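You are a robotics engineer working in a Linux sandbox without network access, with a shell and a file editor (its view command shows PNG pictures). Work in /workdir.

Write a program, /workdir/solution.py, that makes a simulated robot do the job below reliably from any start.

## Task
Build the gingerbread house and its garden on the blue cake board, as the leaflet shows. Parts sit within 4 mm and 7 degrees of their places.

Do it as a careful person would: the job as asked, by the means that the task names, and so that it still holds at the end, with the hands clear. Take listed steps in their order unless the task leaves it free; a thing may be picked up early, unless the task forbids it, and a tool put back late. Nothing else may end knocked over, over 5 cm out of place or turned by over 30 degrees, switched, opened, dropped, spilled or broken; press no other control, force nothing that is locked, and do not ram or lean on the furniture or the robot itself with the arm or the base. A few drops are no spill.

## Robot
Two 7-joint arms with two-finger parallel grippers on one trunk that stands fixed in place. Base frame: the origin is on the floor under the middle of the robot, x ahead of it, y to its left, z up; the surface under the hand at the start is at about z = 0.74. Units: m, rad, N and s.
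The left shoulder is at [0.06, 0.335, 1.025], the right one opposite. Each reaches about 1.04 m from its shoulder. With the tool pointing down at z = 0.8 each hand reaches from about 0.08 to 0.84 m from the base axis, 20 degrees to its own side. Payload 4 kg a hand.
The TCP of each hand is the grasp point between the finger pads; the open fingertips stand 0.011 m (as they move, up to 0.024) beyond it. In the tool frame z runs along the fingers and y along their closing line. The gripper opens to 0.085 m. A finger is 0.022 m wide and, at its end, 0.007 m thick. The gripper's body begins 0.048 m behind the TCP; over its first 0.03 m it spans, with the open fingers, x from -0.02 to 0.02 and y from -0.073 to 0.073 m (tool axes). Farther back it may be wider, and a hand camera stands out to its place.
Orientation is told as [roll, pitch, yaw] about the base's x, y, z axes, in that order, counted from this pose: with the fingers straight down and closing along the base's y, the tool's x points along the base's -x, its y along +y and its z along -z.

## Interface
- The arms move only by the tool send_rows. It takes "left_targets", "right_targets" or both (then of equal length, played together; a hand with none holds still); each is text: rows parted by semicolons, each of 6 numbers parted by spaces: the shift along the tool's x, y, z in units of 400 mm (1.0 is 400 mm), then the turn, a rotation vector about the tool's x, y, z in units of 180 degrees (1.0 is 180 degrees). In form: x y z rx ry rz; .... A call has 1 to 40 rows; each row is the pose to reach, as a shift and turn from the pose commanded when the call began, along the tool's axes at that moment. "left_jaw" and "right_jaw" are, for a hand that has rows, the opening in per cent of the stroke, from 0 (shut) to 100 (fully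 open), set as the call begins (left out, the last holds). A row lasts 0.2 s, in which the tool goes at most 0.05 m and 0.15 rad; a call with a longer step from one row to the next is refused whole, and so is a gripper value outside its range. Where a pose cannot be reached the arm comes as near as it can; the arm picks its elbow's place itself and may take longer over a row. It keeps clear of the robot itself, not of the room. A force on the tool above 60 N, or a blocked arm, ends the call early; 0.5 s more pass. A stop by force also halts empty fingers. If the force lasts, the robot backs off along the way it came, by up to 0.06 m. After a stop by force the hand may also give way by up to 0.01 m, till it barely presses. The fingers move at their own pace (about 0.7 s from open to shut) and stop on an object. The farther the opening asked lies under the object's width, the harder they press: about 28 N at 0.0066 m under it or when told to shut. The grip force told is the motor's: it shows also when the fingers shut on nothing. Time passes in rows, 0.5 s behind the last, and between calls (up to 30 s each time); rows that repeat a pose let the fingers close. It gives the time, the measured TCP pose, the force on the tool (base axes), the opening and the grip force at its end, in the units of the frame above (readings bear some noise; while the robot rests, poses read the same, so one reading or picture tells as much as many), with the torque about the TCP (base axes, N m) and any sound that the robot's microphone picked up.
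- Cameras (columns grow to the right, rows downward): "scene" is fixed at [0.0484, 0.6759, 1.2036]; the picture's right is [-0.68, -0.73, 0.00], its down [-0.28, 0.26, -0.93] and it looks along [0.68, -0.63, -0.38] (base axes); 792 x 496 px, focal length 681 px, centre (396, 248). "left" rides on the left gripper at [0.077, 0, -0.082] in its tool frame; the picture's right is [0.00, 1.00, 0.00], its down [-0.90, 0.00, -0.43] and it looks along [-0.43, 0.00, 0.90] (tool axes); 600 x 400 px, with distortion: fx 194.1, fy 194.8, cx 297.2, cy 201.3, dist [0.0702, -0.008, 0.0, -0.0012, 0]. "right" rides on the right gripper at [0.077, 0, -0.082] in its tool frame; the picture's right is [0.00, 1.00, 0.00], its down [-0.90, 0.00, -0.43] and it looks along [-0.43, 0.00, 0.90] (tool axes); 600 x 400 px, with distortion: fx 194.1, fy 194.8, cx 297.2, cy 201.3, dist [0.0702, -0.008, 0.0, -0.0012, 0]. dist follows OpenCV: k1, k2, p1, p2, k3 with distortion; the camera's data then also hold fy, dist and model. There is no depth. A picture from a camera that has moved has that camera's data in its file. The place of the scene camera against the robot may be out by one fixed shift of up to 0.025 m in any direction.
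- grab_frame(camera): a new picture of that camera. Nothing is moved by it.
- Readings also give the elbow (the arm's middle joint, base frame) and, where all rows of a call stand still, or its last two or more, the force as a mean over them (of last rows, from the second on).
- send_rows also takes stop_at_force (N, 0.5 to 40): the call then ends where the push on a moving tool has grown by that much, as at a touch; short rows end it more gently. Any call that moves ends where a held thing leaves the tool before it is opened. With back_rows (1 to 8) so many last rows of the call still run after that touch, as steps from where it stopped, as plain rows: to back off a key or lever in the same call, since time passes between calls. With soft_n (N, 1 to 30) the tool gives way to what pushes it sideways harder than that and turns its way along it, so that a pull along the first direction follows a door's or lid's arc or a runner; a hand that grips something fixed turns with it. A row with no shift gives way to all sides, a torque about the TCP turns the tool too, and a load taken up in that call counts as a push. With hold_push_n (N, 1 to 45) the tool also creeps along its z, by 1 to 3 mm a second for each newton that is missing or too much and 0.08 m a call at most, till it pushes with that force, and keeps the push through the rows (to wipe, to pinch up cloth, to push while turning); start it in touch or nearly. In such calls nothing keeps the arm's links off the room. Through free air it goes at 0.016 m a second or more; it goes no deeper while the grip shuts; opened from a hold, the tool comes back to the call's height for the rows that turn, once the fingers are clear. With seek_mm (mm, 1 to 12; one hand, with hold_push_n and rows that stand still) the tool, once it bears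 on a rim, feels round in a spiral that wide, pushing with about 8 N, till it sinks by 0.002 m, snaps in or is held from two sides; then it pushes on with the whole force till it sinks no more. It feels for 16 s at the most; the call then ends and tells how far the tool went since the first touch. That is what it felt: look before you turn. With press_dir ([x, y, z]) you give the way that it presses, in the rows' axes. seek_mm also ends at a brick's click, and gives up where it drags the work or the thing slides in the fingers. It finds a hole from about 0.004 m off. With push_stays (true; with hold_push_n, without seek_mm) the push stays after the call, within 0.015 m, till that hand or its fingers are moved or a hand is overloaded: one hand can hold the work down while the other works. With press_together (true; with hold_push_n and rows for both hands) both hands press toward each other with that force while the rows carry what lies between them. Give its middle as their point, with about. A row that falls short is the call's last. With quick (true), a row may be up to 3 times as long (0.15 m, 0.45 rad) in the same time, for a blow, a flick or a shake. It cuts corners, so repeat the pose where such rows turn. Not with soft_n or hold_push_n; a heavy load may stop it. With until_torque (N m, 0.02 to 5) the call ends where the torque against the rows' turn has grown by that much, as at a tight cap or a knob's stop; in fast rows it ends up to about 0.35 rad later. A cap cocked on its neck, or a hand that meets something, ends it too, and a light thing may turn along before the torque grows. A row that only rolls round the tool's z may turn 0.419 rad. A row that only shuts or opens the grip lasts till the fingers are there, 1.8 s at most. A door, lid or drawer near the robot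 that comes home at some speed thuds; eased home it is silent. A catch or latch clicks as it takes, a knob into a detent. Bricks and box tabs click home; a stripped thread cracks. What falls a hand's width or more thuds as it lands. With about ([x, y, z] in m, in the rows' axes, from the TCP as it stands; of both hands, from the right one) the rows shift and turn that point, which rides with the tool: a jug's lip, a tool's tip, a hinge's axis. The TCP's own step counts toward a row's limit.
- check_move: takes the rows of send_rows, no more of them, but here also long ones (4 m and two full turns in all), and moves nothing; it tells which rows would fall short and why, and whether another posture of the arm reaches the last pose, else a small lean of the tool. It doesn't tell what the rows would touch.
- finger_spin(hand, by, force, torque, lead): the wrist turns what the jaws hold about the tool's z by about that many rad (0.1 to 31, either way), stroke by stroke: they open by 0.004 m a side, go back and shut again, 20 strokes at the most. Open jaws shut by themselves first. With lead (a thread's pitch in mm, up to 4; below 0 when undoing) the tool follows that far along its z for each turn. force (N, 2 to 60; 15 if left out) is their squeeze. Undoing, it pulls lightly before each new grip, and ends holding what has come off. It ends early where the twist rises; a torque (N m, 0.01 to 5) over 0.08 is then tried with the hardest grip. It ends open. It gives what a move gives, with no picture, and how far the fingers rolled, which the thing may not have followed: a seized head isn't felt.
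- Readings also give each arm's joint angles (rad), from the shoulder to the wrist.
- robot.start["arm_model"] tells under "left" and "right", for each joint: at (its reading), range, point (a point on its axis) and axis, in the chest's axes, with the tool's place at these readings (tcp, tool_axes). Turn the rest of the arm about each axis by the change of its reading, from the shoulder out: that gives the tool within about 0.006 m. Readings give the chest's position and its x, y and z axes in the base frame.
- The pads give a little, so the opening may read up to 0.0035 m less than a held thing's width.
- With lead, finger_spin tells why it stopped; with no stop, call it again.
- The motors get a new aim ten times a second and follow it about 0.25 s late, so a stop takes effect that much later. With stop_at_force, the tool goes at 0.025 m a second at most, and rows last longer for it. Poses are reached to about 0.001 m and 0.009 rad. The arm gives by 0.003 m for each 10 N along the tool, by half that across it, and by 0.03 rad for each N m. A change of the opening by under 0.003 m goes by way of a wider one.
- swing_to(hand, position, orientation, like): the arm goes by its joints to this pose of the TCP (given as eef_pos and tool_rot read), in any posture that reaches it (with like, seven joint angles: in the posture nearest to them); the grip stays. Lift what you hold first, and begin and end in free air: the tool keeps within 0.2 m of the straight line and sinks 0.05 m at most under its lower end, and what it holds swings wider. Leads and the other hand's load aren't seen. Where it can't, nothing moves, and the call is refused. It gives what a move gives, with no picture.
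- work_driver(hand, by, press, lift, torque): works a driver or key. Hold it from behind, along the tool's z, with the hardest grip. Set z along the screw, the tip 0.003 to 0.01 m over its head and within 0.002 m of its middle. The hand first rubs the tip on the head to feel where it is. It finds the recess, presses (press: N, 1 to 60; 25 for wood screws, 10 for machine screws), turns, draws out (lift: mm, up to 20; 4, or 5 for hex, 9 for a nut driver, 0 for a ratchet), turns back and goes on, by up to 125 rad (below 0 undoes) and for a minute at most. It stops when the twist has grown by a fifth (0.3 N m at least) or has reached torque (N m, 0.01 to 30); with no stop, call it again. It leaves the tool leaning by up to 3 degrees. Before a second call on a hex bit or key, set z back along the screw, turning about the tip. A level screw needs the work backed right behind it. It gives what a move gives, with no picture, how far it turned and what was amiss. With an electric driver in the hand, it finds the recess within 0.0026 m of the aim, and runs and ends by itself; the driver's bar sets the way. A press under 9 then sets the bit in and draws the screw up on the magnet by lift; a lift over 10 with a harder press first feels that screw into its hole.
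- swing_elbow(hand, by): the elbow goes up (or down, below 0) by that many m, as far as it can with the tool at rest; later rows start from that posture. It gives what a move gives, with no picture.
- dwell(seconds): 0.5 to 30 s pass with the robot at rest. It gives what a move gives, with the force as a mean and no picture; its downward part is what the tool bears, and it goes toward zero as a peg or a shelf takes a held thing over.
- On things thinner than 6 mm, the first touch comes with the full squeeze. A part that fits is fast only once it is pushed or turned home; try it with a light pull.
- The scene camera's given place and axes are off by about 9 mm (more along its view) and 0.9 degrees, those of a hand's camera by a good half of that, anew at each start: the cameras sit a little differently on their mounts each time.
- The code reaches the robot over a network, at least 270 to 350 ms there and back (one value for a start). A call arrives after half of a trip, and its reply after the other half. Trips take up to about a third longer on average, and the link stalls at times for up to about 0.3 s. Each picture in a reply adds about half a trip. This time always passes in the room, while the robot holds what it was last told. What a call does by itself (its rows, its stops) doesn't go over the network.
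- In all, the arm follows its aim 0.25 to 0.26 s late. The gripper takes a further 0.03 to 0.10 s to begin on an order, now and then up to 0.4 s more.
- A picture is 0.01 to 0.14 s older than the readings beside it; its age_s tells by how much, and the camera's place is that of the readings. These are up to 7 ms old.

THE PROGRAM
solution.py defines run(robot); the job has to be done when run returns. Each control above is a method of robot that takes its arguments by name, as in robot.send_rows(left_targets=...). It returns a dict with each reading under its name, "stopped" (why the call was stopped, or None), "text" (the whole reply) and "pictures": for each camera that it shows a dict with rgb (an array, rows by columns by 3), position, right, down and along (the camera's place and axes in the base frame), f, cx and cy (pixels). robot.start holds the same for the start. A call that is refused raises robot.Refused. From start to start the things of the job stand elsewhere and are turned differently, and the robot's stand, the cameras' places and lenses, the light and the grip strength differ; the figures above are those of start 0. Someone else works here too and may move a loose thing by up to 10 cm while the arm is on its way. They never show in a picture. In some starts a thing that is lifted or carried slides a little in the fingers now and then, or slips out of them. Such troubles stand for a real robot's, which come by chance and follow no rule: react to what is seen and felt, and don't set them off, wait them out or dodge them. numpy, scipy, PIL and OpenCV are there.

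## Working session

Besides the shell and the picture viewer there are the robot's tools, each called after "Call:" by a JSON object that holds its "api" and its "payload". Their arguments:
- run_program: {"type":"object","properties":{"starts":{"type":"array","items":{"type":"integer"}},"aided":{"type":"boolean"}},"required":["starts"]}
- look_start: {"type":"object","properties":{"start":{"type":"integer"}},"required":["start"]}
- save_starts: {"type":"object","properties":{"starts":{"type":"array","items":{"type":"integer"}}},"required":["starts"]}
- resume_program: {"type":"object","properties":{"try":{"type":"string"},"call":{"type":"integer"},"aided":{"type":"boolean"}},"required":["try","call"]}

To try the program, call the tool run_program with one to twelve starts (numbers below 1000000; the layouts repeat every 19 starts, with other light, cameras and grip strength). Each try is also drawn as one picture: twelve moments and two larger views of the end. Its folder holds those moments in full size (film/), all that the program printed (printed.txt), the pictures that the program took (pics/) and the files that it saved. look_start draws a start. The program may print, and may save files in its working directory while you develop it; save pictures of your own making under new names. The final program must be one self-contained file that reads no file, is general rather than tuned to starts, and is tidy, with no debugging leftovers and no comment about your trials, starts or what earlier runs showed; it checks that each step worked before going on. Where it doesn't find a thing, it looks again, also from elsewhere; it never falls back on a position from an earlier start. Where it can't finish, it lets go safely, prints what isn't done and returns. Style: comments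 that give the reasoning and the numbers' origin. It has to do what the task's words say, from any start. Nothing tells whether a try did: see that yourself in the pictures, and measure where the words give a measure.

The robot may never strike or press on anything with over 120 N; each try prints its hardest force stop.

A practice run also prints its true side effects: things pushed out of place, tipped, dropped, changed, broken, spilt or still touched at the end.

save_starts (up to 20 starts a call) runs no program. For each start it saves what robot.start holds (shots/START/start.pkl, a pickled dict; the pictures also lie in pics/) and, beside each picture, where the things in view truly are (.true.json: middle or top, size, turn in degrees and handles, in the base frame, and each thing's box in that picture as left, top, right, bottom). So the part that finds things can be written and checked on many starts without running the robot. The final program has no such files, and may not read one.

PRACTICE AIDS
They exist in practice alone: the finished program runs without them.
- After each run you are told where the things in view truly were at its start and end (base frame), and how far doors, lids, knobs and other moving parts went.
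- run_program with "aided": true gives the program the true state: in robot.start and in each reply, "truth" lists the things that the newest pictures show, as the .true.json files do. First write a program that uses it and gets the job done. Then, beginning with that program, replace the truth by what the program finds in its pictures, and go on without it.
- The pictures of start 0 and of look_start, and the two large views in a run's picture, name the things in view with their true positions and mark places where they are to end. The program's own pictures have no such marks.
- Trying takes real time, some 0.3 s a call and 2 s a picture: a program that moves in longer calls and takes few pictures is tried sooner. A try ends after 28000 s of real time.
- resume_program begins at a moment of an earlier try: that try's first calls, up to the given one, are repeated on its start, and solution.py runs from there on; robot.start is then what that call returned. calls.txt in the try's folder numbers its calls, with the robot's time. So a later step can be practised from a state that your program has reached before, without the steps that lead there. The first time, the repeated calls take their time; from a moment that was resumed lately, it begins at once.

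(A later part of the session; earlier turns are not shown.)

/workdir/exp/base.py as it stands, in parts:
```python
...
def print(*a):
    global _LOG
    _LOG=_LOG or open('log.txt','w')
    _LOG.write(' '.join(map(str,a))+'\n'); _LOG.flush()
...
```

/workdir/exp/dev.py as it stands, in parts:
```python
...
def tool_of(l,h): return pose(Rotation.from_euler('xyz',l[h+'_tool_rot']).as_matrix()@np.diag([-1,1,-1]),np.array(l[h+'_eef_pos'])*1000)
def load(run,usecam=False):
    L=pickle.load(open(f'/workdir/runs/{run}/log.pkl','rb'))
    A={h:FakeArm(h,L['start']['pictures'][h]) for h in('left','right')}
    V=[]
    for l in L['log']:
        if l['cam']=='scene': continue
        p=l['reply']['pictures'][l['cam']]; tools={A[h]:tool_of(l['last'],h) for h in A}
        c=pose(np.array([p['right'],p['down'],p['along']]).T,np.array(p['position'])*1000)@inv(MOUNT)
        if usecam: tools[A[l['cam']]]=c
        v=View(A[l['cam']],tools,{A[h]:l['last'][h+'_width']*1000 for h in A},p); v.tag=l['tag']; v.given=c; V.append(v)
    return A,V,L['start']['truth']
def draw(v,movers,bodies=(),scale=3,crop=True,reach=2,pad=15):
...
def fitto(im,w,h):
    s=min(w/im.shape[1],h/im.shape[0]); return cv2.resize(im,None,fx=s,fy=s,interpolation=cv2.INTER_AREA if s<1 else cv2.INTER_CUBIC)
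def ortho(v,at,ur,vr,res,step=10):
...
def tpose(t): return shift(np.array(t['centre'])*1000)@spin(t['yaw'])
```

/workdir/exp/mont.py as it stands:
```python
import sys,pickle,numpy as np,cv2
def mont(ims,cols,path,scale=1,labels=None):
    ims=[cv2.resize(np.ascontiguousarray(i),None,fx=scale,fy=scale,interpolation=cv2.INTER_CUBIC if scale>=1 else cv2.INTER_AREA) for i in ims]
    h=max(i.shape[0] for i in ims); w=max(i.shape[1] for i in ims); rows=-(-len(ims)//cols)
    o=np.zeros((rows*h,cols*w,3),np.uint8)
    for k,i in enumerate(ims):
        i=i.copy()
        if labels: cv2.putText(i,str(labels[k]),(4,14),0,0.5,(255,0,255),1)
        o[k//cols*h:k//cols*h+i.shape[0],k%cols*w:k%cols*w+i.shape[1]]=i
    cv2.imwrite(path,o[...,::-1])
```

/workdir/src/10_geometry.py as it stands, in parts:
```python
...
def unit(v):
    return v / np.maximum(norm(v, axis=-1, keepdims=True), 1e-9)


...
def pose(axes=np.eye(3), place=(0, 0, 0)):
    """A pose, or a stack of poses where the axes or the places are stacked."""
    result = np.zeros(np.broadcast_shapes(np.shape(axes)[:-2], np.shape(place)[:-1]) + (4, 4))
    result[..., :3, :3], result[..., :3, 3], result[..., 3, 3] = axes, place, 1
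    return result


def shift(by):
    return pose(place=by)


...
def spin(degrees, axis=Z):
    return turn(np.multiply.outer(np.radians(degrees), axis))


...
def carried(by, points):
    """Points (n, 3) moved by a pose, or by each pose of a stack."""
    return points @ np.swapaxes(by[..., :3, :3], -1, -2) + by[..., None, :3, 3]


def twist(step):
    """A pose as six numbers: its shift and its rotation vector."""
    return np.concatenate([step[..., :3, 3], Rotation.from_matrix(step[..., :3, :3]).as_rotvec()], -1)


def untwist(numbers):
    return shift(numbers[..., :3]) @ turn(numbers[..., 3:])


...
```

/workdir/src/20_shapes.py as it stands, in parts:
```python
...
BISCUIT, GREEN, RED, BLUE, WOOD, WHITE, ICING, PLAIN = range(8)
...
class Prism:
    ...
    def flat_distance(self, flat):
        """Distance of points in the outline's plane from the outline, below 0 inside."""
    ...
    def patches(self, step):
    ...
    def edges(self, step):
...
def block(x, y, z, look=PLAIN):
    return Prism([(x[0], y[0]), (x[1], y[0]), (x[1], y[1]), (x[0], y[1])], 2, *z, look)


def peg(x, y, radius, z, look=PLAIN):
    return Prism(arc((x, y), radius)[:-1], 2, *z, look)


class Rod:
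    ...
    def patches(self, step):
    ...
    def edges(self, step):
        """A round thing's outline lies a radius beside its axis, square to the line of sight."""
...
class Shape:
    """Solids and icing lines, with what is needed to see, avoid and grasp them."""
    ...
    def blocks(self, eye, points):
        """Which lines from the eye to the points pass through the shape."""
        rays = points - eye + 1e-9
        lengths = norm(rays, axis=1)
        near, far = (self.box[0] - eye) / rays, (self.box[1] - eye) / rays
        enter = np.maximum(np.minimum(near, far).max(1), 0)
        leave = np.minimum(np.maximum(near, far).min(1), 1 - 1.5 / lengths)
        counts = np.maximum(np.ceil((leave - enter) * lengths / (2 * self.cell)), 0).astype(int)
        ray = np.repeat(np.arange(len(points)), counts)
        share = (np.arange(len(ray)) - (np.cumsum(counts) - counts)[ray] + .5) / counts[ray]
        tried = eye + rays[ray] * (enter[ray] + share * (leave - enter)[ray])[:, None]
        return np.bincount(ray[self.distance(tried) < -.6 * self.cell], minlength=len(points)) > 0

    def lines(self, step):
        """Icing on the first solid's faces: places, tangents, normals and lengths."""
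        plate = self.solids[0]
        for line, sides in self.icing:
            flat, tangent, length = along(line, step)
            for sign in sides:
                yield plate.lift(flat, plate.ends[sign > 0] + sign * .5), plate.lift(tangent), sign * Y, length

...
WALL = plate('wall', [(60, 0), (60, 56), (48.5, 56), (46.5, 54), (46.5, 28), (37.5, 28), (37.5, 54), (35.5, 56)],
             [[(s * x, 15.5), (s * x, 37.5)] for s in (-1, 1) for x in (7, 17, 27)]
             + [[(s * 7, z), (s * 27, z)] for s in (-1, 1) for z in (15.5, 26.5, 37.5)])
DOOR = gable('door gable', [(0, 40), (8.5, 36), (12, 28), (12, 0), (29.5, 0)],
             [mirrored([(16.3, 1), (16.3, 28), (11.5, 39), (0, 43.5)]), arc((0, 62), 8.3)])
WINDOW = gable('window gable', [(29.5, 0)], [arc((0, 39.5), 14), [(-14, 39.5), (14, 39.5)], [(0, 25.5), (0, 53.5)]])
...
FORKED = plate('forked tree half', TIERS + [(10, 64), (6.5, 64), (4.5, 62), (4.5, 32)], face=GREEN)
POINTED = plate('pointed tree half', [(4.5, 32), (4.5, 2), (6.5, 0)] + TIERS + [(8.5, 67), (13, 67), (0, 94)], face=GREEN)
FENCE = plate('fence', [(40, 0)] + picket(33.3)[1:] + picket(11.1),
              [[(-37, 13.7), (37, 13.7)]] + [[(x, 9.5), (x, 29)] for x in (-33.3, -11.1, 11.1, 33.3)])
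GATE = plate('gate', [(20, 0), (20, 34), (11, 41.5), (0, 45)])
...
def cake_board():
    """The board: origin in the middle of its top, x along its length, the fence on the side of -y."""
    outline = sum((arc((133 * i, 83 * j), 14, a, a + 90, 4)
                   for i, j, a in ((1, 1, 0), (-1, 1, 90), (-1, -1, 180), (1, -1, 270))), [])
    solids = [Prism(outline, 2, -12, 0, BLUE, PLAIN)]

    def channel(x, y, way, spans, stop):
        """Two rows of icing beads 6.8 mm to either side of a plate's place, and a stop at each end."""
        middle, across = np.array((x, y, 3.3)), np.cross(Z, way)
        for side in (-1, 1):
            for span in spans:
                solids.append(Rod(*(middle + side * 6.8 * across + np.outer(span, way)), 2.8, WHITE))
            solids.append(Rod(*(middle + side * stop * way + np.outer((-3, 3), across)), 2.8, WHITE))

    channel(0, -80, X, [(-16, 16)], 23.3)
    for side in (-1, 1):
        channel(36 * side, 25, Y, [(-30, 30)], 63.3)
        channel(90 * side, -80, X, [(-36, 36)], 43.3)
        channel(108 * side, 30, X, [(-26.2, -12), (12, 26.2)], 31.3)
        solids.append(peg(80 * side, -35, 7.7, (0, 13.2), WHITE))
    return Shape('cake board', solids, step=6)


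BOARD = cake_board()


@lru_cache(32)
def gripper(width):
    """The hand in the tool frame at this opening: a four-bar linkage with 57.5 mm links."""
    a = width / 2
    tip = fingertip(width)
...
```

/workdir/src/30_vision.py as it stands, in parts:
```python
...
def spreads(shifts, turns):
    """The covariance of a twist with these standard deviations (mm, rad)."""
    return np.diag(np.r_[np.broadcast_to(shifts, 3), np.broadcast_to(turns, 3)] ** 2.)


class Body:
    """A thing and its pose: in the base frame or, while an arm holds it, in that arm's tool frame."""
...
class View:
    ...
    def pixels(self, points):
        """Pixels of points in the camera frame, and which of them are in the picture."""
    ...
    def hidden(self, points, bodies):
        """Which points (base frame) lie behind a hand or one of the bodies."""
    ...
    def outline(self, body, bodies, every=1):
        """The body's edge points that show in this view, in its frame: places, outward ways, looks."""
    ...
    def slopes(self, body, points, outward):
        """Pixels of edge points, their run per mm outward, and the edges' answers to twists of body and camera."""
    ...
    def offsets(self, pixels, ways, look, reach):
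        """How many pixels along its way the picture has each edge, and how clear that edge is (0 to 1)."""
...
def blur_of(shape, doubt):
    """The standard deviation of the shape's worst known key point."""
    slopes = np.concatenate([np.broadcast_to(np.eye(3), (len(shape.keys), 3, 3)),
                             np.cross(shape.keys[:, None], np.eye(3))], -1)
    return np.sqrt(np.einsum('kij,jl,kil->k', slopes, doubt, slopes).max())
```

View /workdir/tmp/a.png

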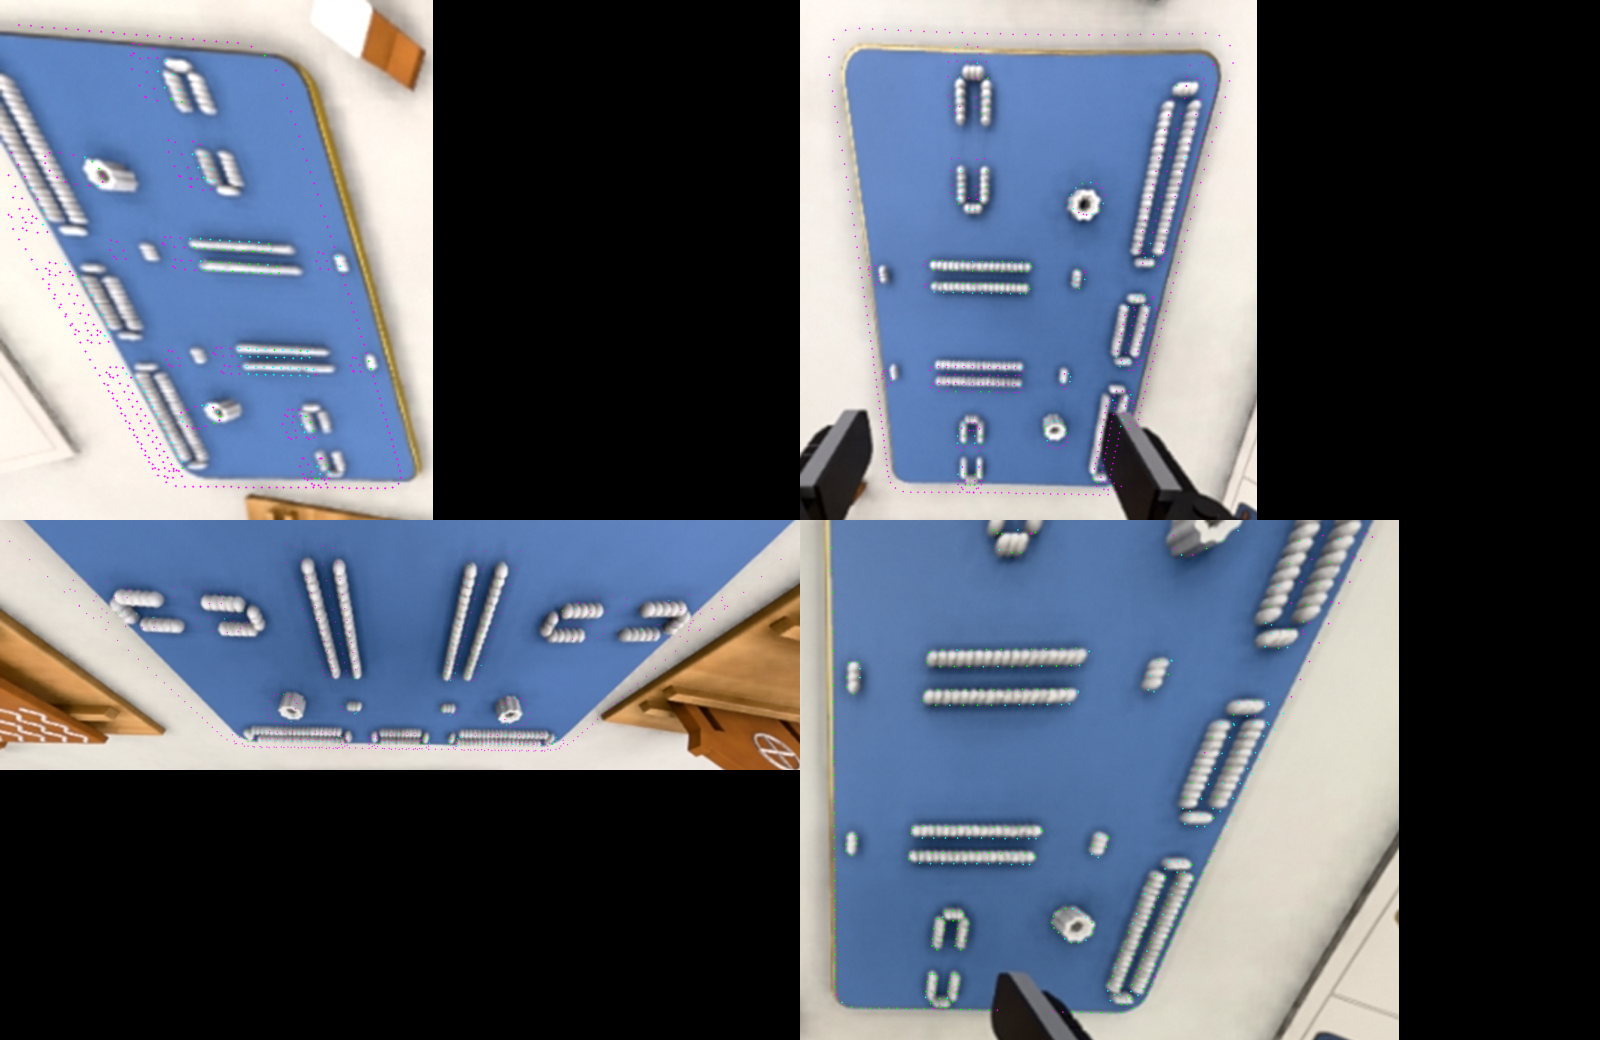

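```bash
cd /workdir/exp && python3 - <<'E'
p='/workdir/src/20_shapes.py'; s=open(p).read()
s=s.replace("enter = np.maximum(np.minimum(near, far).max(1), 0)","enter = np.maximum(np.minimum(near, far).max(1), 40 / lengths)      # from outside the camera's case")
s=s.replace("BOARD = cake_board()\n","BOARD = cake_board()\nBARE_BOARD = Shape('cake board', BOARD.solids[:1], step=6)\n")
open(p,'w').write(s)
E
cat > c1.py <<'E'
from dev import *
out={}
for run in sys.argv[1:]:
  for usecam in (False,True):
    A,V,T=load(run,usecam); T=[t for t in T if 'board' in t['name']]; V=[v for v in V if v.tag in('survey','board')]
    pr=spreads((20,20,3),(.003,.003,.1)); b=Body(BARE_BOARD,tpose(T[0])@untwist(np.array([5,-4,0,0,0,.03])),pr); M=[a.mount for a in A.values()]; d=M[0].doubt
    t=time.time(); r0=fit(V,[b],[],(24,16,12,8,5,3),M)
    b.shape=BOARD; b.doubt=pr
    for m in M: m.doubt=d
    r=fit(V,[b],[],(4,3,2,2),M)
    print(run,usecam,np.array(r0)[0],np.array(r)[0],twist(inv(tpose(T[0]))@b.pose)*[1,1,1,1e3,1e3,1e3],*[twist(inv(MOUNT)@a.mount.pose)*[1,1,1,1e3,1e3,1e3] for a in A.values()],'wob',np.std([twist(v.wobble.pose) for v in V],0)*[1,1,1,1e3,1e3,1e3])
    out[run,usecam]=(b.pose,{h:A[h].mount.pose for h in A})
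pickle.dump(out,open('/workdir/tmp/cal.pkl','wb'))
mont([fitto(draw(v,[b]),800,520) for v in (V[0],V[3],V[-1],V[-2])],2,'/workdir/tmp/a.png')
E
python3 c1.py 007_start{1,2,3,6,7,13,16,17} 006_start4 006_start13 005_start17
```

```text
007_start1 False [2366.      0.69] [9272.     0.7] [  0.56   0.87 -19.96  -0.01   2.34   7.45] [-2.38 -3.08 20.2  -4.7   2.52  9.65] [  2.28 -10.4   13.31  -3.69  -4.97  -4.31] wob [0.53 0.51 0.54 2.3  4.86 1.91]
007_start1 True [2367.      0.68] [9271.     0.7] [  1.     1.03 -20.01  -0.06   1.15   7.81] [-2.38 -2.07 19.84 -3.7   3.92  7.72] [  2.06 -10.65  14.13  -2.55  -4.38  -6.89] wob [0.5  0.53 0.54 1.99 4.95 1.72]
007_start2 False [2015.      0.81] [7778.      0.82] [ 0.8  -0.48  1.51  0.37 -1.12  0.8 ] [ 3.99  2.67  8.98 -3.99 -8.64 -8.18] [ 0.63  0.79 -3.08  0.19  1.03  6.42] wob [0.14 0.18 0.23 0.91 1.11 0.89]
007_start2 True [2029.     0.8] [7878.      0.81] [ 0.97 -0.44  1.73  0.69 -1.26  1.39] [  3.83   2.88   8.47  -4.39  -6.41 -11.65] [ 0.27  0.51 -2.34  0.29  2.71  2.64] wob [0.17 0.14 0.16 0.8  0.74 0.57]
007_start3 False [2237.      0.78] [9122.      0.77] [ 0.31  0.71  2.53  0.24 -0.54  2.4 ] [-0.16 -2.9  -5.9  -5.68  0.7  -0.84] [ 0.32 -1.58 -2.03  2.6  -2.14  2.8 ] wob [0.18 0.49 0.26 4.35 1.21 1.26]
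007_start3 True [2241.      0.77] [9135.      0.78] [ 0.23  0.78  2.15  0.89 -0.24  1.72] [-0.21 -2.57 -5.92 -4.74  1.46 -2.19] [ 0.48 -2.28 -0.9   3.22 -2.79  1.52] wob [0.2  0.53 0.22 4.51 0.94 1.3 ]
007_start6 False [2360.     0.8] [9029.      0.83] [-0.48  0.58  0.35 -2.09 -0.01  7.13] [ 2.61 -0.05  8.57  0.16 -0.38 -9.02] [-3.03  0.87  3.32  0.86  6.11  4.32] wob [0.16 0.19 0.19 1.29 1.09 1.07]
007_start6 True [2365.     0.8] [9027.      0.83] [-0.92  0.63  1.27 -0.91  1.35  6.58] [  2.86   0.84   7.6    0.56   0.09 -11.34] [-3.03  1.25  3.3   2.24  6.52  1.78] wob [0.12 0.14 0.21 1.14 0.82 0.42]
007_start7 False [2232.      0.84] [8927.      0.81] [-0.05  0.12  1.21  0.65 -0.71 -4.84] [-0.08  2.1  -0.07 -3.65  0.44 -0.82] [-1.52  6.21  6.3  -0.2  -1.92  1.78] wob [0.11 0.11 0.16 0.76 0.79 0.91]
007_start7 True [2231.      0.84] [8929.      0.81] [ 0.03  0.32  1.42  0.7  -0.35 -5.55] [ 0.06  2.48 -0.25 -3.15  1.71 -2.68] [-1.37  6.05  6.85 -0.52 -1.37  0.  ] wob [0.11 0.11 0.14 0.7  0.53 0.45]
007_start13 False [2391.      0.78] [9077.      0.83] [-0.54  0.34  1.55 -1.42  0.16 -7.49] [  0.34   3.   -10.74  -0.48  -4.87  11.82] [ 0.95 -0.61 -5.71 -2.19 -2.56  4.57] wob [0.14 0.15 0.22 1.27 0.72 1.26]
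007_start13 True [2399.      0.77] [9124.      0.83] [-0.52  0.24  1.24 -1.47  0.73 -7.3 ] [  0.29   3.38 -10.63   0.74  -4.01   9.73] [ 0.89 -1.05 -4.69 -1.32 -2.13  3.03] wob [0.13 0.13 0.21 1.01 0.5  0.52]
007_start16 False [2235.      0.82] [8825.      0.88] [-0.14 -0.83  1.64 -0.22  0.69 -7.37] [  1.27   0.82  -2.18  -5.3  -12.23   8.83] [  0.3    7.3  -11.6    8.96   1.53   0.72] wob [0.09 0.15 0.15 1.04 0.65 1.21]
007_start16 True [2250.      0.82] [8836.      0.87] [-0.13 -0.23  1.61  0.53  1.03 -7.94] [  1.22   0.97  -2.25  -4.65 -12.75   9.43] [  0.58   6.79 -10.39   9.52  -0.14  -0.62] wob [0.11 0.13 0.13 0.78 0.47 0.77]
007_start17 False [2126.      0.74] [8313.      0.72] [ -0.42   0.77 -20.03   0.79  -0.22  -1.02] [ 0.27 -5.86  6.59  1.63 -4.57 -5.97] [-1.76 -7.47 17.24 -1.83 -1.57  9.34] wob [0.25 0.51 0.6  1.97 2.24 1.28]
007_start17 True [2127.      0.75] [8339.      0.72] [ -0.33   0.88 -20.97   0.98  -0.43  -2.21] [ 0.31 -6.01  6.84  2.01 -5.02 -5.87] [-1.74 -8.11 18.63 -0.88 -2.58  9.47] wob [0.23 0.54 0.56 1.55 2.25 1.22]
006_start4 False [992.     0.88] [4164.     0.8] [-0.88 -0.45  1.57 -1.53  0.06 -5.5 ] [  1.63   3.64 -10.41  -1.2   10.8  -17.86] [-2.09  4.96  2.06 -8.13  5.09 -5.05] wob [0.14 0.17 0.21 1.23 0.53 1.46]
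006_start4 True [991.     0.87] [4165.      0.79] [-0.75 -0.13  1.44 -1.04 -0.71 -4.03] [  1.24   3.9  -10.61  -0.46  11.83 -19.54] [-2.27  3.99  3.08 -8.19  5.95 -6.36] wob [0.2  0.16 0.26 1.04 0.92 0.64]
006_start13 False [900.     0.82] [4032.      0.81] [-0.28  0.43  0.74 -0.6  -0.11 -9.27] [ 0.12  2.66 -9.99 -1.51 -4.92 13.74] [ 0.52 -1.07 -4.6  -2.71 -4.98  6.12] wob [0.26 0.21 0.69 1.15 1.52 1.37]
006_start13 True [900.     0.82] [4026.      0.81] [-0.43  0.14  1.14 -1.29  0.21 -8.11] [  0.09   3.01 -10.87  -0.96  -3.93  10.51] [ 0.89 -1.07 -4.76 -2.82 -2.52  3.97] wob [0.13 0.16 0.34 0.78 0.68 0.32]
005_start17 False [1058.      0.72] [4540.     0.7] [ -0.23   0.91 -20.69  -1.51   0.09  -1.96] [ 0.46 -6.81  7.52  1.06 -5.8  -6.37] [-2.43 -8.43 17.61 -3.35  2.38  9.27] wob [0.25 0.81 0.76 2.09 1.08 1.01]
005_start17 True [1058.      0.72] [4542.     0.7] [ -0.29   0.78 -20.91  -1.79  -0.46  -2.16] [ 0.51 -6.71  7.    0.15 -5.89 -6.  ] [-2.64 -8.93 18.77 -3.4   2.12  9.33] wob [0.17 0.69 0.7  1.59 1.1  0.63]
```

```bash
cd /workdir/exp && python3 - <<'E'
p='/workdir/src/20_shapes.py'; s=open(p).read()
s=s.replace("BARE_BOARD = Shape('cake board', BOARD.solids[:1], step=6)\n","""# For a first fit: only the edges of the blue that no row of beads runs beside.
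BARE_BOARD = Shape('cake board', BOARD.solids[:1], step=6)
BARE_BOARD.edges = {name: column[BARE_BOARD.edges['at'][:, 1] > -60] for name, column in BARE_BOARD.edges.items()}
""")
open(p,'w').write(s)
p='dev.py'; s=open(p).read()
s=s.replace("        if usecam: tools[A[l['cam']]]=c\n","        if usecam==1: tools[A[l['cam']]]=c\n        if usecam==2: tools[A[l['cam']]][:3,:3]=c[:3,:3]\n")
open(p,'w').write(s)
E
sed -i 's/for usecam in (False,True)/for usecam in (1,2)/' c1.py; python3 c1.py 007_start{1,2,3,6,7,13,16,17} 006_start4 006_start13 005_start17 | cut -c5-
```

```text
start1 1 [1398.      0.84] [8978.      0.82] [ 0.62  0.04  1.09 -2.8  -0.06  6.8 ] [-1.74  7.73  0.42 -1.69  0.12  8.69] [ 3.19 -0.31 -5.43 -0.59 -3.38 -7.11] wob [0.07 0.12 0.2  0.66 0.7  0.41]
start1 2 [1408.      0.83] [8975.      0.82] [ 0.45 -0.19  0.64 -2.89 -0.18  6.41] [-1.91  6.54  1.09 -1.82 -0.    9.09] [ 3.2  -0.33 -5.78 -0.72 -3.69 -6.77] wob [0.1  0.13 0.24 0.76 0.82 0.5 ]
start2 1 [1304.      0.86] [7858.      0.81] [ 0.96 -0.45  1.73  0.53 -1.18  1.33] [  3.85   2.86   8.47  -4.46  -6.49 -11.61] [ 0.3   0.49 -2.32  0.25  2.62  2.58] wob [0.17 0.14 0.17 0.8  0.74 0.59]
start2 2 [1302.      0.85] [7800.      0.81] [ 0.74 -0.48  1.27  0.25 -0.91  0.56] [  3.81   2.51   9.08  -3.97  -7.12 -10.94] [ 0.23  0.69 -2.88  0.99  2.41  3.25] wob [0.15 0.15 0.23 0.76 0.8  0.57]
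start3 1 [1439.      0.84] [9164.     0.8] [ 0.05  0.24  1.26 -0.13  0.3  -1.66] [-0.01 -3.16 -5.47 -1.19  0.25  1.27] [ 0.77 -2.87 -0.18  2.93 -4.17  3.88] wob [0.17 0.16 0.11 0.96 0.65 0.39]
start3 2 [1439.      0.85] [9152.     0.8] [ 0.1   0.29  1.58 -0.04  0.42 -1.28] [-0.11 -3.52 -5.4  -1.65  0.36  1.04] [ 0.56 -2.14 -1.33  3.01 -4.04  3.48] wob [0.14 0.08 0.16 0.76 0.51 0.48]
start6 1 [1410.      0.86] [9025.      0.83] [-0.92  0.61  1.29 -1.08  1.42  6.56] [  2.86   0.85   7.59   0.61   0.12 -11.32] [-3.07  1.22  3.31  2.14  6.63  1.79] wob [0.12 0.14 0.21 1.15 0.8  0.41]
start6 2 [1411.      0.86] [9031.      0.83] [-0.76  0.71  0.52 -1.45  1.53  7.3 ] [  2.47   0.1    8.39   0.46   0.66 -11.99] [-3.36  1.05  3.13  2.12  7.    1.23] wob [0.15 0.18 0.19 1.08 0.89 0.47]
start7 1 [1412.      0.89] [8927.      0.81] [ 0.03  0.32  1.47  0.59 -0.26 -5.54] [ 0.07  2.53 -0.3  -3.05  1.69 -2.67] [-1.37  6.08  6.8  -0.5  -1.37  0.01] wob [0.11 0.11 0.13 0.7  0.53 0.43]
start7 2 [1414.      0.89] [8928.      0.81] [-0.03  0.12  1.21  0.69 -0.35 -5.24] [-0.22  2.12 -0.11 -3.27  1.98 -2.91] [-1.74  6.13  6.29 -0.49 -1.05 -0.24] wob [0.1  0.11 0.15 0.83 0.45 0.45]
start13 1 [1438.      0.86] [9122.      0.83] [-0.52  0.23  1.28 -1.56  0.67 -7.3 ] [  0.29   3.39 -10.65   0.74  -4.01   9.74] [ 0.89 -1.01 -4.72 -1.27 -2.14  2.99] wob [0.13 0.14 0.21 1.03 0.52 0.53]
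start13 2 [1438.      0.86] [9080.      0.83] [-0.58  0.32  1.35 -1.65  0.56 -6.81] [  0.19   2.87 -10.6    0.16  -3.74   9.26] [ 0.72 -0.7  -5.59 -1.18 -1.73  2.67] wob [0.11 0.14 0.23 1.   0.64 0.6 ]
start16 1 [1436.      0.83] [8835.      0.87] [-0.13 -0.23  1.61  0.46  1.06 -7.97] [  1.21   0.98  -2.25  -4.65 -12.71   9.46] [  0.57   6.78 -10.38   9.51  -0.09  -0.61] wob [0.11 0.13 0.13 0.77 0.48 0.76]
start16 2 [1428.      0.83] [8830.      0.87] [-0.09 -0.59  1.39  0.9   0.68 -6.9 ] [  1.26   0.66  -1.91  -4.69 -12.66   8.33] [  0.34   7.16 -11.34   9.15   0.92  -1.28] wob [0.07 0.12 0.13 0.78 0.31 0.66]
start17 1 [1312.      0.87] [7683.      0.83] [-0.27  0.56  1.54  0.15  0.16 -0.47] [  0.06   4.53 -13.86   3.17  -3.9   -7.2 ] [-1.76  2.88 -2.18  1.67 -0.1   7.53] wob [0.16 0.11 0.18 0.42 0.47 0.43]
start17 2 [1323.      0.86] [7628.      0.83] [-0.25  0.4   1.92 -0.09  0.17  0.1 ] [  0.1    4.33 -13.67   2.98  -4.11  -7.82] [-1.81  3.24 -3.18  1.43  0.19  6.99] wob [0.2  0.15 0.34 0.67 0.72 0.55]
start4 1 [680.     0.87] [4163.     0.8] [-0.74 -0.13  1.41 -1.17 -0.61 -4.11] [  1.26   3.91 -10.58  -0.35  11.71 -19.52] [-2.25  4.    3.11 -8.07  5.88 -6.29] wob [0.21 0.16 0.26 1.01 0.9  0.66]
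start4 2 [682.     0.86] [4164.     0.8] [-0.77 -0.4   1.44 -1.12 -0.97 -4.34] [  1.63   3.6  -10.31  -0.89  10.76 -19.6 ] [-2.22  4.86  2.15 -8.09  5.67 -6.18] wob [0.11 0.16 0.2  1.32 0.63 0.52]
start13 1 [551.    0.9] [4027.      0.81] [-0.43  0.14  1.16 -1.17  0.22 -8.08] [  0.08   3.   -10.89  -1.06  -3.86  10.55] [ 0.88 -1.04 -4.77 -2.76 -2.44  3.98] wob [0.13 0.16 0.34 0.78 0.68 0.3 ]
start13 2 [559.     0.89] [4031.     0.8] [-0.39  0.41  0.88 -0.76  0.42 -9.21] [  0.03   2.87 -10.14  -0.75  -4.35  11.46] [ 0.08 -0.94 -4.72 -2.31 -2.41  5.27] wob [0.25 0.22 0.7  0.97 1.25 0.39]
start17 1 [600.     0.92] [4425.      0.77] [-0.31  0.06  0.69 -1.01  0.53 -3.23] [  0.54   3.91 -13.02   2.27  -6.74  -5.36] [-1.66  2.28 -1.37 -1.32 -0.54  8.98] wob [0.16 0.2  0.25 0.48 0.65 0.59]
start17 2 [599.     0.92] [4422.      0.78] [-0.27  0.29  1.05 -0.44  0.74 -2.1 ] [  0.47   3.74 -12.65   2.4   -6.28  -6.36] [-1.59  2.95 -2.66 -0.59 -0.4   7.8 ] wob [0.12 0.3  0.36 0.54 0.5  0.39]
```

```bash
cd /workdir/exp && sed -i 's/def load(run,usecam=False)/def load(run,usecam=1)/' dev.py && cat >> dev.py <<'E'
def cal(run):
    A,V,T=load(run); bp,M=pickle.load(open('/workdir/tmp/cal.pkl','rb'))[run,1]
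    for h in A: A[h].mount.pose=M[h]
    return A,V,T,Body(BOARD,bp)
def resid(v,b,bodies=(),reach=2):
    P,O,K=v.outline(b,list({*bodies,b}))
    if not len(P): return np.zeros((0,9))
    px,w,J,_=v.slopes(b,P,O); off,cl=v.offsets(px,w,K,reach); sc=norm(J[:,:3],axis=1)
    return np.c_[P,O,K,off/sc,sc][(cl>.3)&(np.abs(off)<1.6)]
E
cat > c2.py <<'E'
from dev import *
R=[]
for s in (1,2,3,6,7,13,16,17):
    A,V,T,b=cal(f'007_start{s}'); V=[v for v in V if v.tag in('survey','board')]
    fit(V,[b],[],(2,2)); R+=[resid(v,b) for v in V]
    b2=Body(BARE_BOARD,b.pose); 
    for a in A.values(): a.mount.doubt=spreads(9,.012)
    fit(V,[b2],[],(2,2,2,2),[a.mount for a in A.values()]); print(s,b.pose[2,3].round(2),b2.pose[2,3].round(2))
R=np.vstack(R); P,O,K,d,sc=R[:,:3],R[:,3:6],R[:,6],R[:,7],R[:,8]
def show(n,m):
    A_=np.c_[np.ones(m.sum()),O[m]*np.c_[np.sign(P[m,0]),np.ones((m.sum(),2))]]; w=sc[m]
    print(n,m.sum(),'grow,dx,dy,dz',np.linalg.lstsq(A_*w[:,None],d[m]*w,rcond=1e-2)[0],'sd px',np.std(d[m]*w).round(2))
for n,m in (('+x',np.abs(P[:,0])>146),('+y',P[:,1]>96),('-y',P[:,1]<-96)):
    m=m&(K==BLUE); print(n,[np.median(d[m&(sc>a)&(sc<b)]).round(2) for a,b in((0,.5),(.5,.8),(.8,1.2),(1.2,9))])
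ax=np.abs(P[:,0]); W=K==WHITE
for n,m in dict(wall_in=(ax>25)&(ax<34)&(np.abs(P[:,1]-25)<35),wall_out=(ax>38)&(ax<48)&(np.abs(P[:,1]-25)<35),stopf=(ax<45)&(np.abs(P[:,1]+38)<6),stopb=P[:,1]>80,ring=(ax>65)&(np.abs(P[:,1]+35)<12),fence_in=(np.abs(P[:,1]+73)<4),fence_out=(np.abs(P[:,1]+87)<4),tree_a=(ax>70)&(np.abs(P[:,1]-23)<4),tree_b=(ax>70)&(np.abs(P[:,1]-37)<4)).items(): show(n,m&W)
print([np.median(d[W&(sc>a)&(sc<b)]).round(2) for a,b in((0,.5),(.5,.8),(.8,1.2),(1.2,9))])
E
python3 c2.py
```

```text
1 753.08 752.74
2 753.7 750.89
3 753.29 750.46
6 753.29 751.29
7 753.49 750.78
13 753.28 751.1
16 753.6 753.17
17 753.55 753.54
+x [np.float64(0.53), np.float64(-0.14), np.float64(0.09), np.float64(0.11)]
+y [np.float64(0.31), np.float64(0.08), np.float64(0.09), np.float64(0.1)]
-y [np.float64(1.46), np.float64(0.58), np.float64(0.27), np.float64(0.26)]
wall_in 6065 grow,dx,dy,dz [-0.29  0.02 -0.05  0.03] sd px 0.43
wall_out 6004 grow,dx,dy,dz [-0.29  0.02 -0.04  0.11] sd px 0.43
stopf 1630 grow,dx,dy,dz [-0.3  -0.02  0.01  0.18] sd px 0.43
stopb 1514 grow,dx,dy,dz [-0.26 -0.01 -0.22  0.17] sd px 0.47
ring 3436 grow,dx,dy,dz [-0.02 -0.11  0.01  0.09] sd px 0.48
fence_in 9121 grow,dx,dy,dz [-0.3  -0.1   0.14  0.21] sd px 0.48
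fence_out 8806 grow,dx,dy,dz [-0.3  -0.1   0.15  0.28] sd px 0.47
tree_a 4875 grow,dx,dy,dz [-0.3  -0.15 -0.01  0.18] sd px 0.5
tree_b 4468 grow,dx,dy,dz [-0.28 -0.14 -0.03  0.12] sd px 0.49
[np.float64(-0.09), np.float64(-0.33), np.float64(-0.3), np.float64(-0.23)]
```

```bash
cd /workdir/exp && python3 - <<'E'
p='/workdir/src/20_shapes.py'; s=open(p).read()
s=s.replace("(x, y, 3.3)","(x, y, 3.9)").replace(", 2.8, WHITE",", 2.5, WHITE").replace("arc((133 * i, 83 * j), 14,","arc((133.2 * i, 83.3 * j), 14,")
open(p,'w').write(s)
E
sed -i 's/for usecam in (1,2)/for usecam in (1,)/' c1.py; python3 c1.py 007_start{1,2,3,6,7,13,16,17} 006_start4 006_start13 003_start4 | cut -c5-90
cat >> dev.py <<'E'
SH={'gingerbread wall':WALL,'gingerbread door gable':DOOR,'gingerbread window gable':WINDOW,'forked tree half':FORKED,'pointed tree half':POINTED,'gingerbread fence':FENCE,'gingerbread gate':GATE}
def plates(T): return [Body(SH[t['name']],tpose(t)@shift((0,0,-SH[t['name']].box[1,2]/2)),spreads(3,.03)) for t in T if t['name'] in SH]
E
cat > c3.py <<'E'
from dev import *
A,V,T,b=cal('007_start1'); V=[v for v in V if v.tag=='survey']
B=plates(T); B0=[x.pose for x in B]
r=fit(V,B,[b],(3,2,2,2))
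for x,p,q in zip(B,B0,r): print(x.shape.name,twist(inv(p)@x.pose)*[1,1,1,57,57,57],np.array(q),round(blur_of(x.shape,x.doubt),2))
w=sorted([x for x in B if x.shape==WALL],key=lambda x:x.pose[0,3])[0]; g=[x for x in B if x.shape==GATE][0]
F1=shift([*w.pose[:2,3],748])@spin(-91); F2=shift([*g.pose[:2,3],748])@spin(-81)
ims=[ortho(V[4],F1,(-190,90),(-50,240),.45),ortho(V[9+0],F2,(-60,230),(-50,290),.5),ortho(V[2],F1@shift((0,0,8)),(-190,90),(-50,240),.45),ortho(V[13],F2@shift((0,0,0)),(-60,230),(-50,290),.5)]
mont(ims,2,'/workdir/tmp/a.png')
E
python3 c3.py
```

```text
start1 1 [1399.      0.84] [8999.      0.85] [ 0.62  0.18  1.34 -2.81  0.32  7.28] [-1
start2 1 [1303.      0.86] [7899.      0.86] [ 1.06 -0.49  1.68  0.55 -0.71  1.02] [  
start3 1 [1439.      0.84] [9210.      0.84] [ 0.14  0.17  1.12  0.15  0.15 -1.96] [-0
start6 1 [1412.      0.86] [9062.      0.86] [-1.01  0.54  1.25 -1.14  1.53  6.2 ] [  
start7 1 [1412.     0.9] [8974.      0.86] [ 0.1   0.24  1.31 -0.02 -0.23 -5.74] [ 0.0
start13 1 [1439.      0.86] [9144.      0.85] [-0.59  0.17  1.21 -1.64  0.92 -7.48] [ 
start16 1 [1439.      0.83] [8849.     0.9] [-0.08 -0.32  1.68  0.28  0.93 -8.08] [  1
start17 1 [1314.      0.86] [7684.      0.85] [-0.32  0.6   1.42 -0.76  0.38 -0.49] [ 
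start4 1 [680.     0.86] [4173.      0.86] [-0.75 -0.19  1.22 -1.36 -0.76 -3.54] [  1.
start13 1 [550.     0.89] [4038.      0.83] [-0.52  0.1   1.33 -1.55  0.68 -7.99] [ -0
start4 1 [1095.      0.87] [7600.      0.77] [-0.95  0.19 -1.24 -0.34 -0.71 -7.19] [  
door gable [-1.07 -0.31 -1.62 -0.12 -0.13  0.06] [1064.      0.47] 0.64
window gable [-1.42  0.86 -2.46  0.39  0.12  0.03] [966.     0.59] 0.63
wall [-0.92 -2.29  0.89 -2.27  0.6   0.77] [1158.      0.49] 0.71
forked tree half [-0.38 -0.76  0.1  -0.93 -0.91  2.08] [856.     0.09] 1.35
pointed tree half [-1.44  1.1  -1.72  0.56 -0.34 -1.84] [1004.      0.23] 0.84
fence [-0.66 -0.07  0.15 -1.61  0.74 -0.38] [740.     0.47] 0.88
wall [-0.66 -1.26  0.18 -1.26 -0.08  0.49] [1301.      0.56] 0.64
forked tree half [-0.59 -1.91 -0.89 -1.65 -1.43  1.69] [787.     0.18] 1.25
pointed tree half [-1.63  1.25 -2.51  0.47 -0.53 -1.2 ] [732.     0.36] 0.87
fence [-0.72  0.43 -0.31 -0.35  0.54 -0.16] [866.     0.46] 0.81
gate [ 0.02 -2.08  1.68 -4.26 -1.34 -0.88] [334.    0.7] 0.94
```

View /workdir/tmp/a.png

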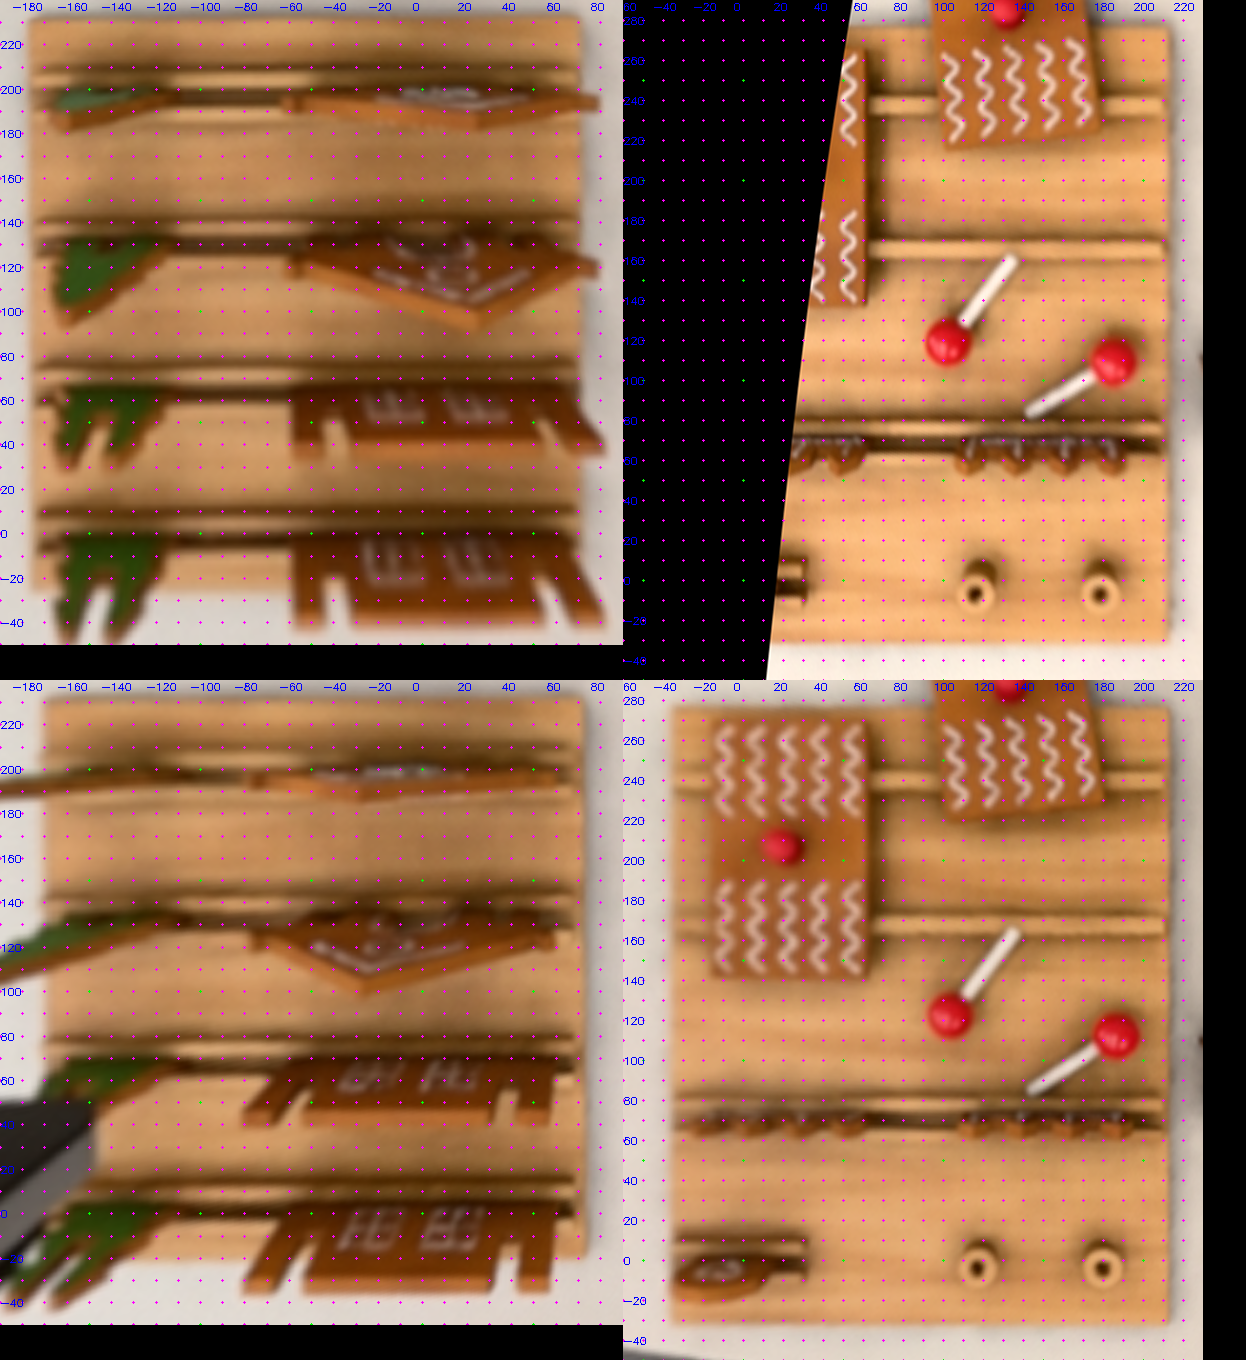

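```bash
cd /workdir/exp && python3 - <<'E'
p='/workdir/src/20_shapes.py'; s=open(p).read()
s=s.replace('''

@lru_cache(32)
def gripper''','''

def rails(x, y):
    """The two strips of wood between which plates stand in a rack."""
    return [block(x, sorted((y + 4.3 * side, y + 9.3 * side)), (0, 8), WOOD) for side in (-1, 1)]


# The two racks, with the origin on their tops, and where the kit's standing parts come in them.
RACK = Shape('rack', [block((-177, 73), (-26, 233), (-8, 0), WOOD)]
             + [strip for y in (0, 65, 130, 195) for strip in rails((-174, 70), y)], step=8)
TRAY = Shape('tray', [block((-36, 214), (-31, 277), (-8, 0), WOOD), *rails((-32, 32), 0), *rails((-33, 211), 70)]
             + [block((-33, 211), (y - 4, y + 4), (0, 10), WOOD) for y in (168, 241)]
             + [peg(x, 0, 9, (0, 18), WOOD) for x in (120, 180)], step=8)
PACKED = {RACK: [(shape, shift((x, 65 * row, 0)))
                 for x, column in ((0, (WALL, WALL, DOOR, WINDOW)), (-135, (FORKED, FORKED, POINTED, POINTED)))
                 for row, shape in enumerate(column)],
          TRAY: [(GATE, shift((0, 0, 0))), (FENCE, shift((26, 70, 0))), (FENCE, shift((150, 70, 0)))]}


@lru_cache(32)
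def gripper''')
open(p,'w').write(s)
E
cat >> dev.py <<'E'
def racks(T):
    w=sorted([t for t in T if t['name']=='gingerbread wall'],key=lambda t:t['centre'][0])[0]; g=[t for t in T if 'gate' in t['name']][0]
    return [Body(RACK,tpose(w)@shift((0,0,-28))),Body(TRAY,tpose(g)@shift((0,0,-22.5)))]
E
cat > c4.py <<'E'
from dev import *
import matplotlib
E
python3 -c "import matplotlib" ; cat > c4.py <<'E'
from dev import *
ims=[]
for run in [f'007_start{s}' for s in (1,2,3,6,7,13,16,17)]+['006_start4']:
  A,V,T,b=cal(run); V=[v for v in V if v.tag in('survey','board','rack')]
  B=plates(T); R=racks(T); fit(V,R,B+[b],(4,3,2,2))
  if run[-2:] in('t1','t7'):
    for r in R: print([(x.shape.name[:5],(inv(r.pose)@x.pose)[:3,3].round(1).tolist()) for x in B if abs((inv(r.pose)@x.pose)[0,3])<200])
  for h in A:
    im=np.full((240,300,3),255,np.uint8); W=[]
    for v in V:
      if v.arm.name!=h: continue
      c=v.rgb[:230].reshape(-1,3).astype(float); c=c[(c.min(1)>120)&(c.max(1)<245)&(np.ptp(c,axis=1)<45)]; W.append(np.median(np.log((c[:,:1]+8)/(c[:,1:]+8)),0))
      for x in R+B+[b]:
        P=x.shape.patches(5); into=inv(v.camera)@x.pose; pts=carried(into,P['at']); n=P['normal']@into[:3,:3].T
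        px,ok=v.pixels(pts); ok&=(dot(n,unit(pts))<-.5)&(P['look']!=ICING)&(P['look']!=PLAIN)
        if x in B: 
            ok&=(x.shape.solids[0].flat_distance(P['at'][:,[0,2]])<-3)&(P['at'][:,2]>12)
            if x.shape.icing:
                L=np.vstack([l[0] for l in x.shape.lines(2)]); ok&=norm(P['at'][:,None]-L,axis=-1).min(1)>5
        i=np.flatnonzero(ok); i=i[::max(1,len(i)//300)]; i=i[~v.hidden(carried(x.pose,P['at'][i]+P['normal'][i]),R+B+[b])]
        c=v.rgb[px[i,1].round().astype(int),px[i,0].round().astype(int)]+8.
        for (r,g,bl),k in zip(c,P['look'][i]):
            col={BISCUIT:(120,50,0),GREEN:(0,160,0),WOOD:(255,170,0),BLUE:(0,0,255),WHITE:(150,150,150)}[k]
            cv2.circle(im,(int(100+np.log(r/g)*140),int(170-np.log(r/bl)*60)),0,col,-1)
    for a in(0,.5,1): cv2.line(im,(int(100+a*140),0),(int(100+a*140),240),(255,0,255))
    for a in(0,1,2): cv2.line(im,(0,170-60*a),(300,170-60*a),(255,0,255))
    cv2.putText(im,run[9:]+h[0]+str(np.median(W,0)),(2,235),0,.45,(0,0,0)); ims.append(im)
mont(ims,6,'/workdir/tmp/a.png')
E
python3 c4.py
```

```text
[('door ', [1.0, 131.6, -1.5]), ('windo', [1.4, 196.6, -1.1]), ('wall', [0.2, 1.5, -2.1]), ('forke', [-134.8, 1.3, -1.2]), ('point', [-134.0, 131.3, -0.6]), ('wall', [0.6, 66.6, -1.8]), ('forke', [-134.4, 66.3, -0.9]), ('point', [-133.6, 196.3, -0.3])]
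[('fence', [26.6, 72.7, -1.1]), ('fence', [151.0, 72.6, -0.8]), ('gate', [0.6, 2.8, -1.6])]
[('door ', [-0.0, 131.2, -0.5]), ('windo', [0.4, 196.3, -0.3]), ('wall', [0.1, 0.9, -1.0]), ('forke', [-135.2, 1.0, 0.0]), ('point', [-134.3, 131.3, 0.5]), ('wall', [0.5, 66.0, -0.8]), ('forke', [-134.7, 66.2, 0.3]), ('point', [-134.9, 196.5, 0.8])]
[('fence', [26.5, 73.5, -1.2]), ('fence', [150.8, 73.8, -0.9]), ('gate', [0.7, 3.2, -1.7])]Traceback (most recent call last):
  File "<string>", line 1, in <module>
    import matplotlib
ModuleNotFoundError: No module named 'matplotlib'
```

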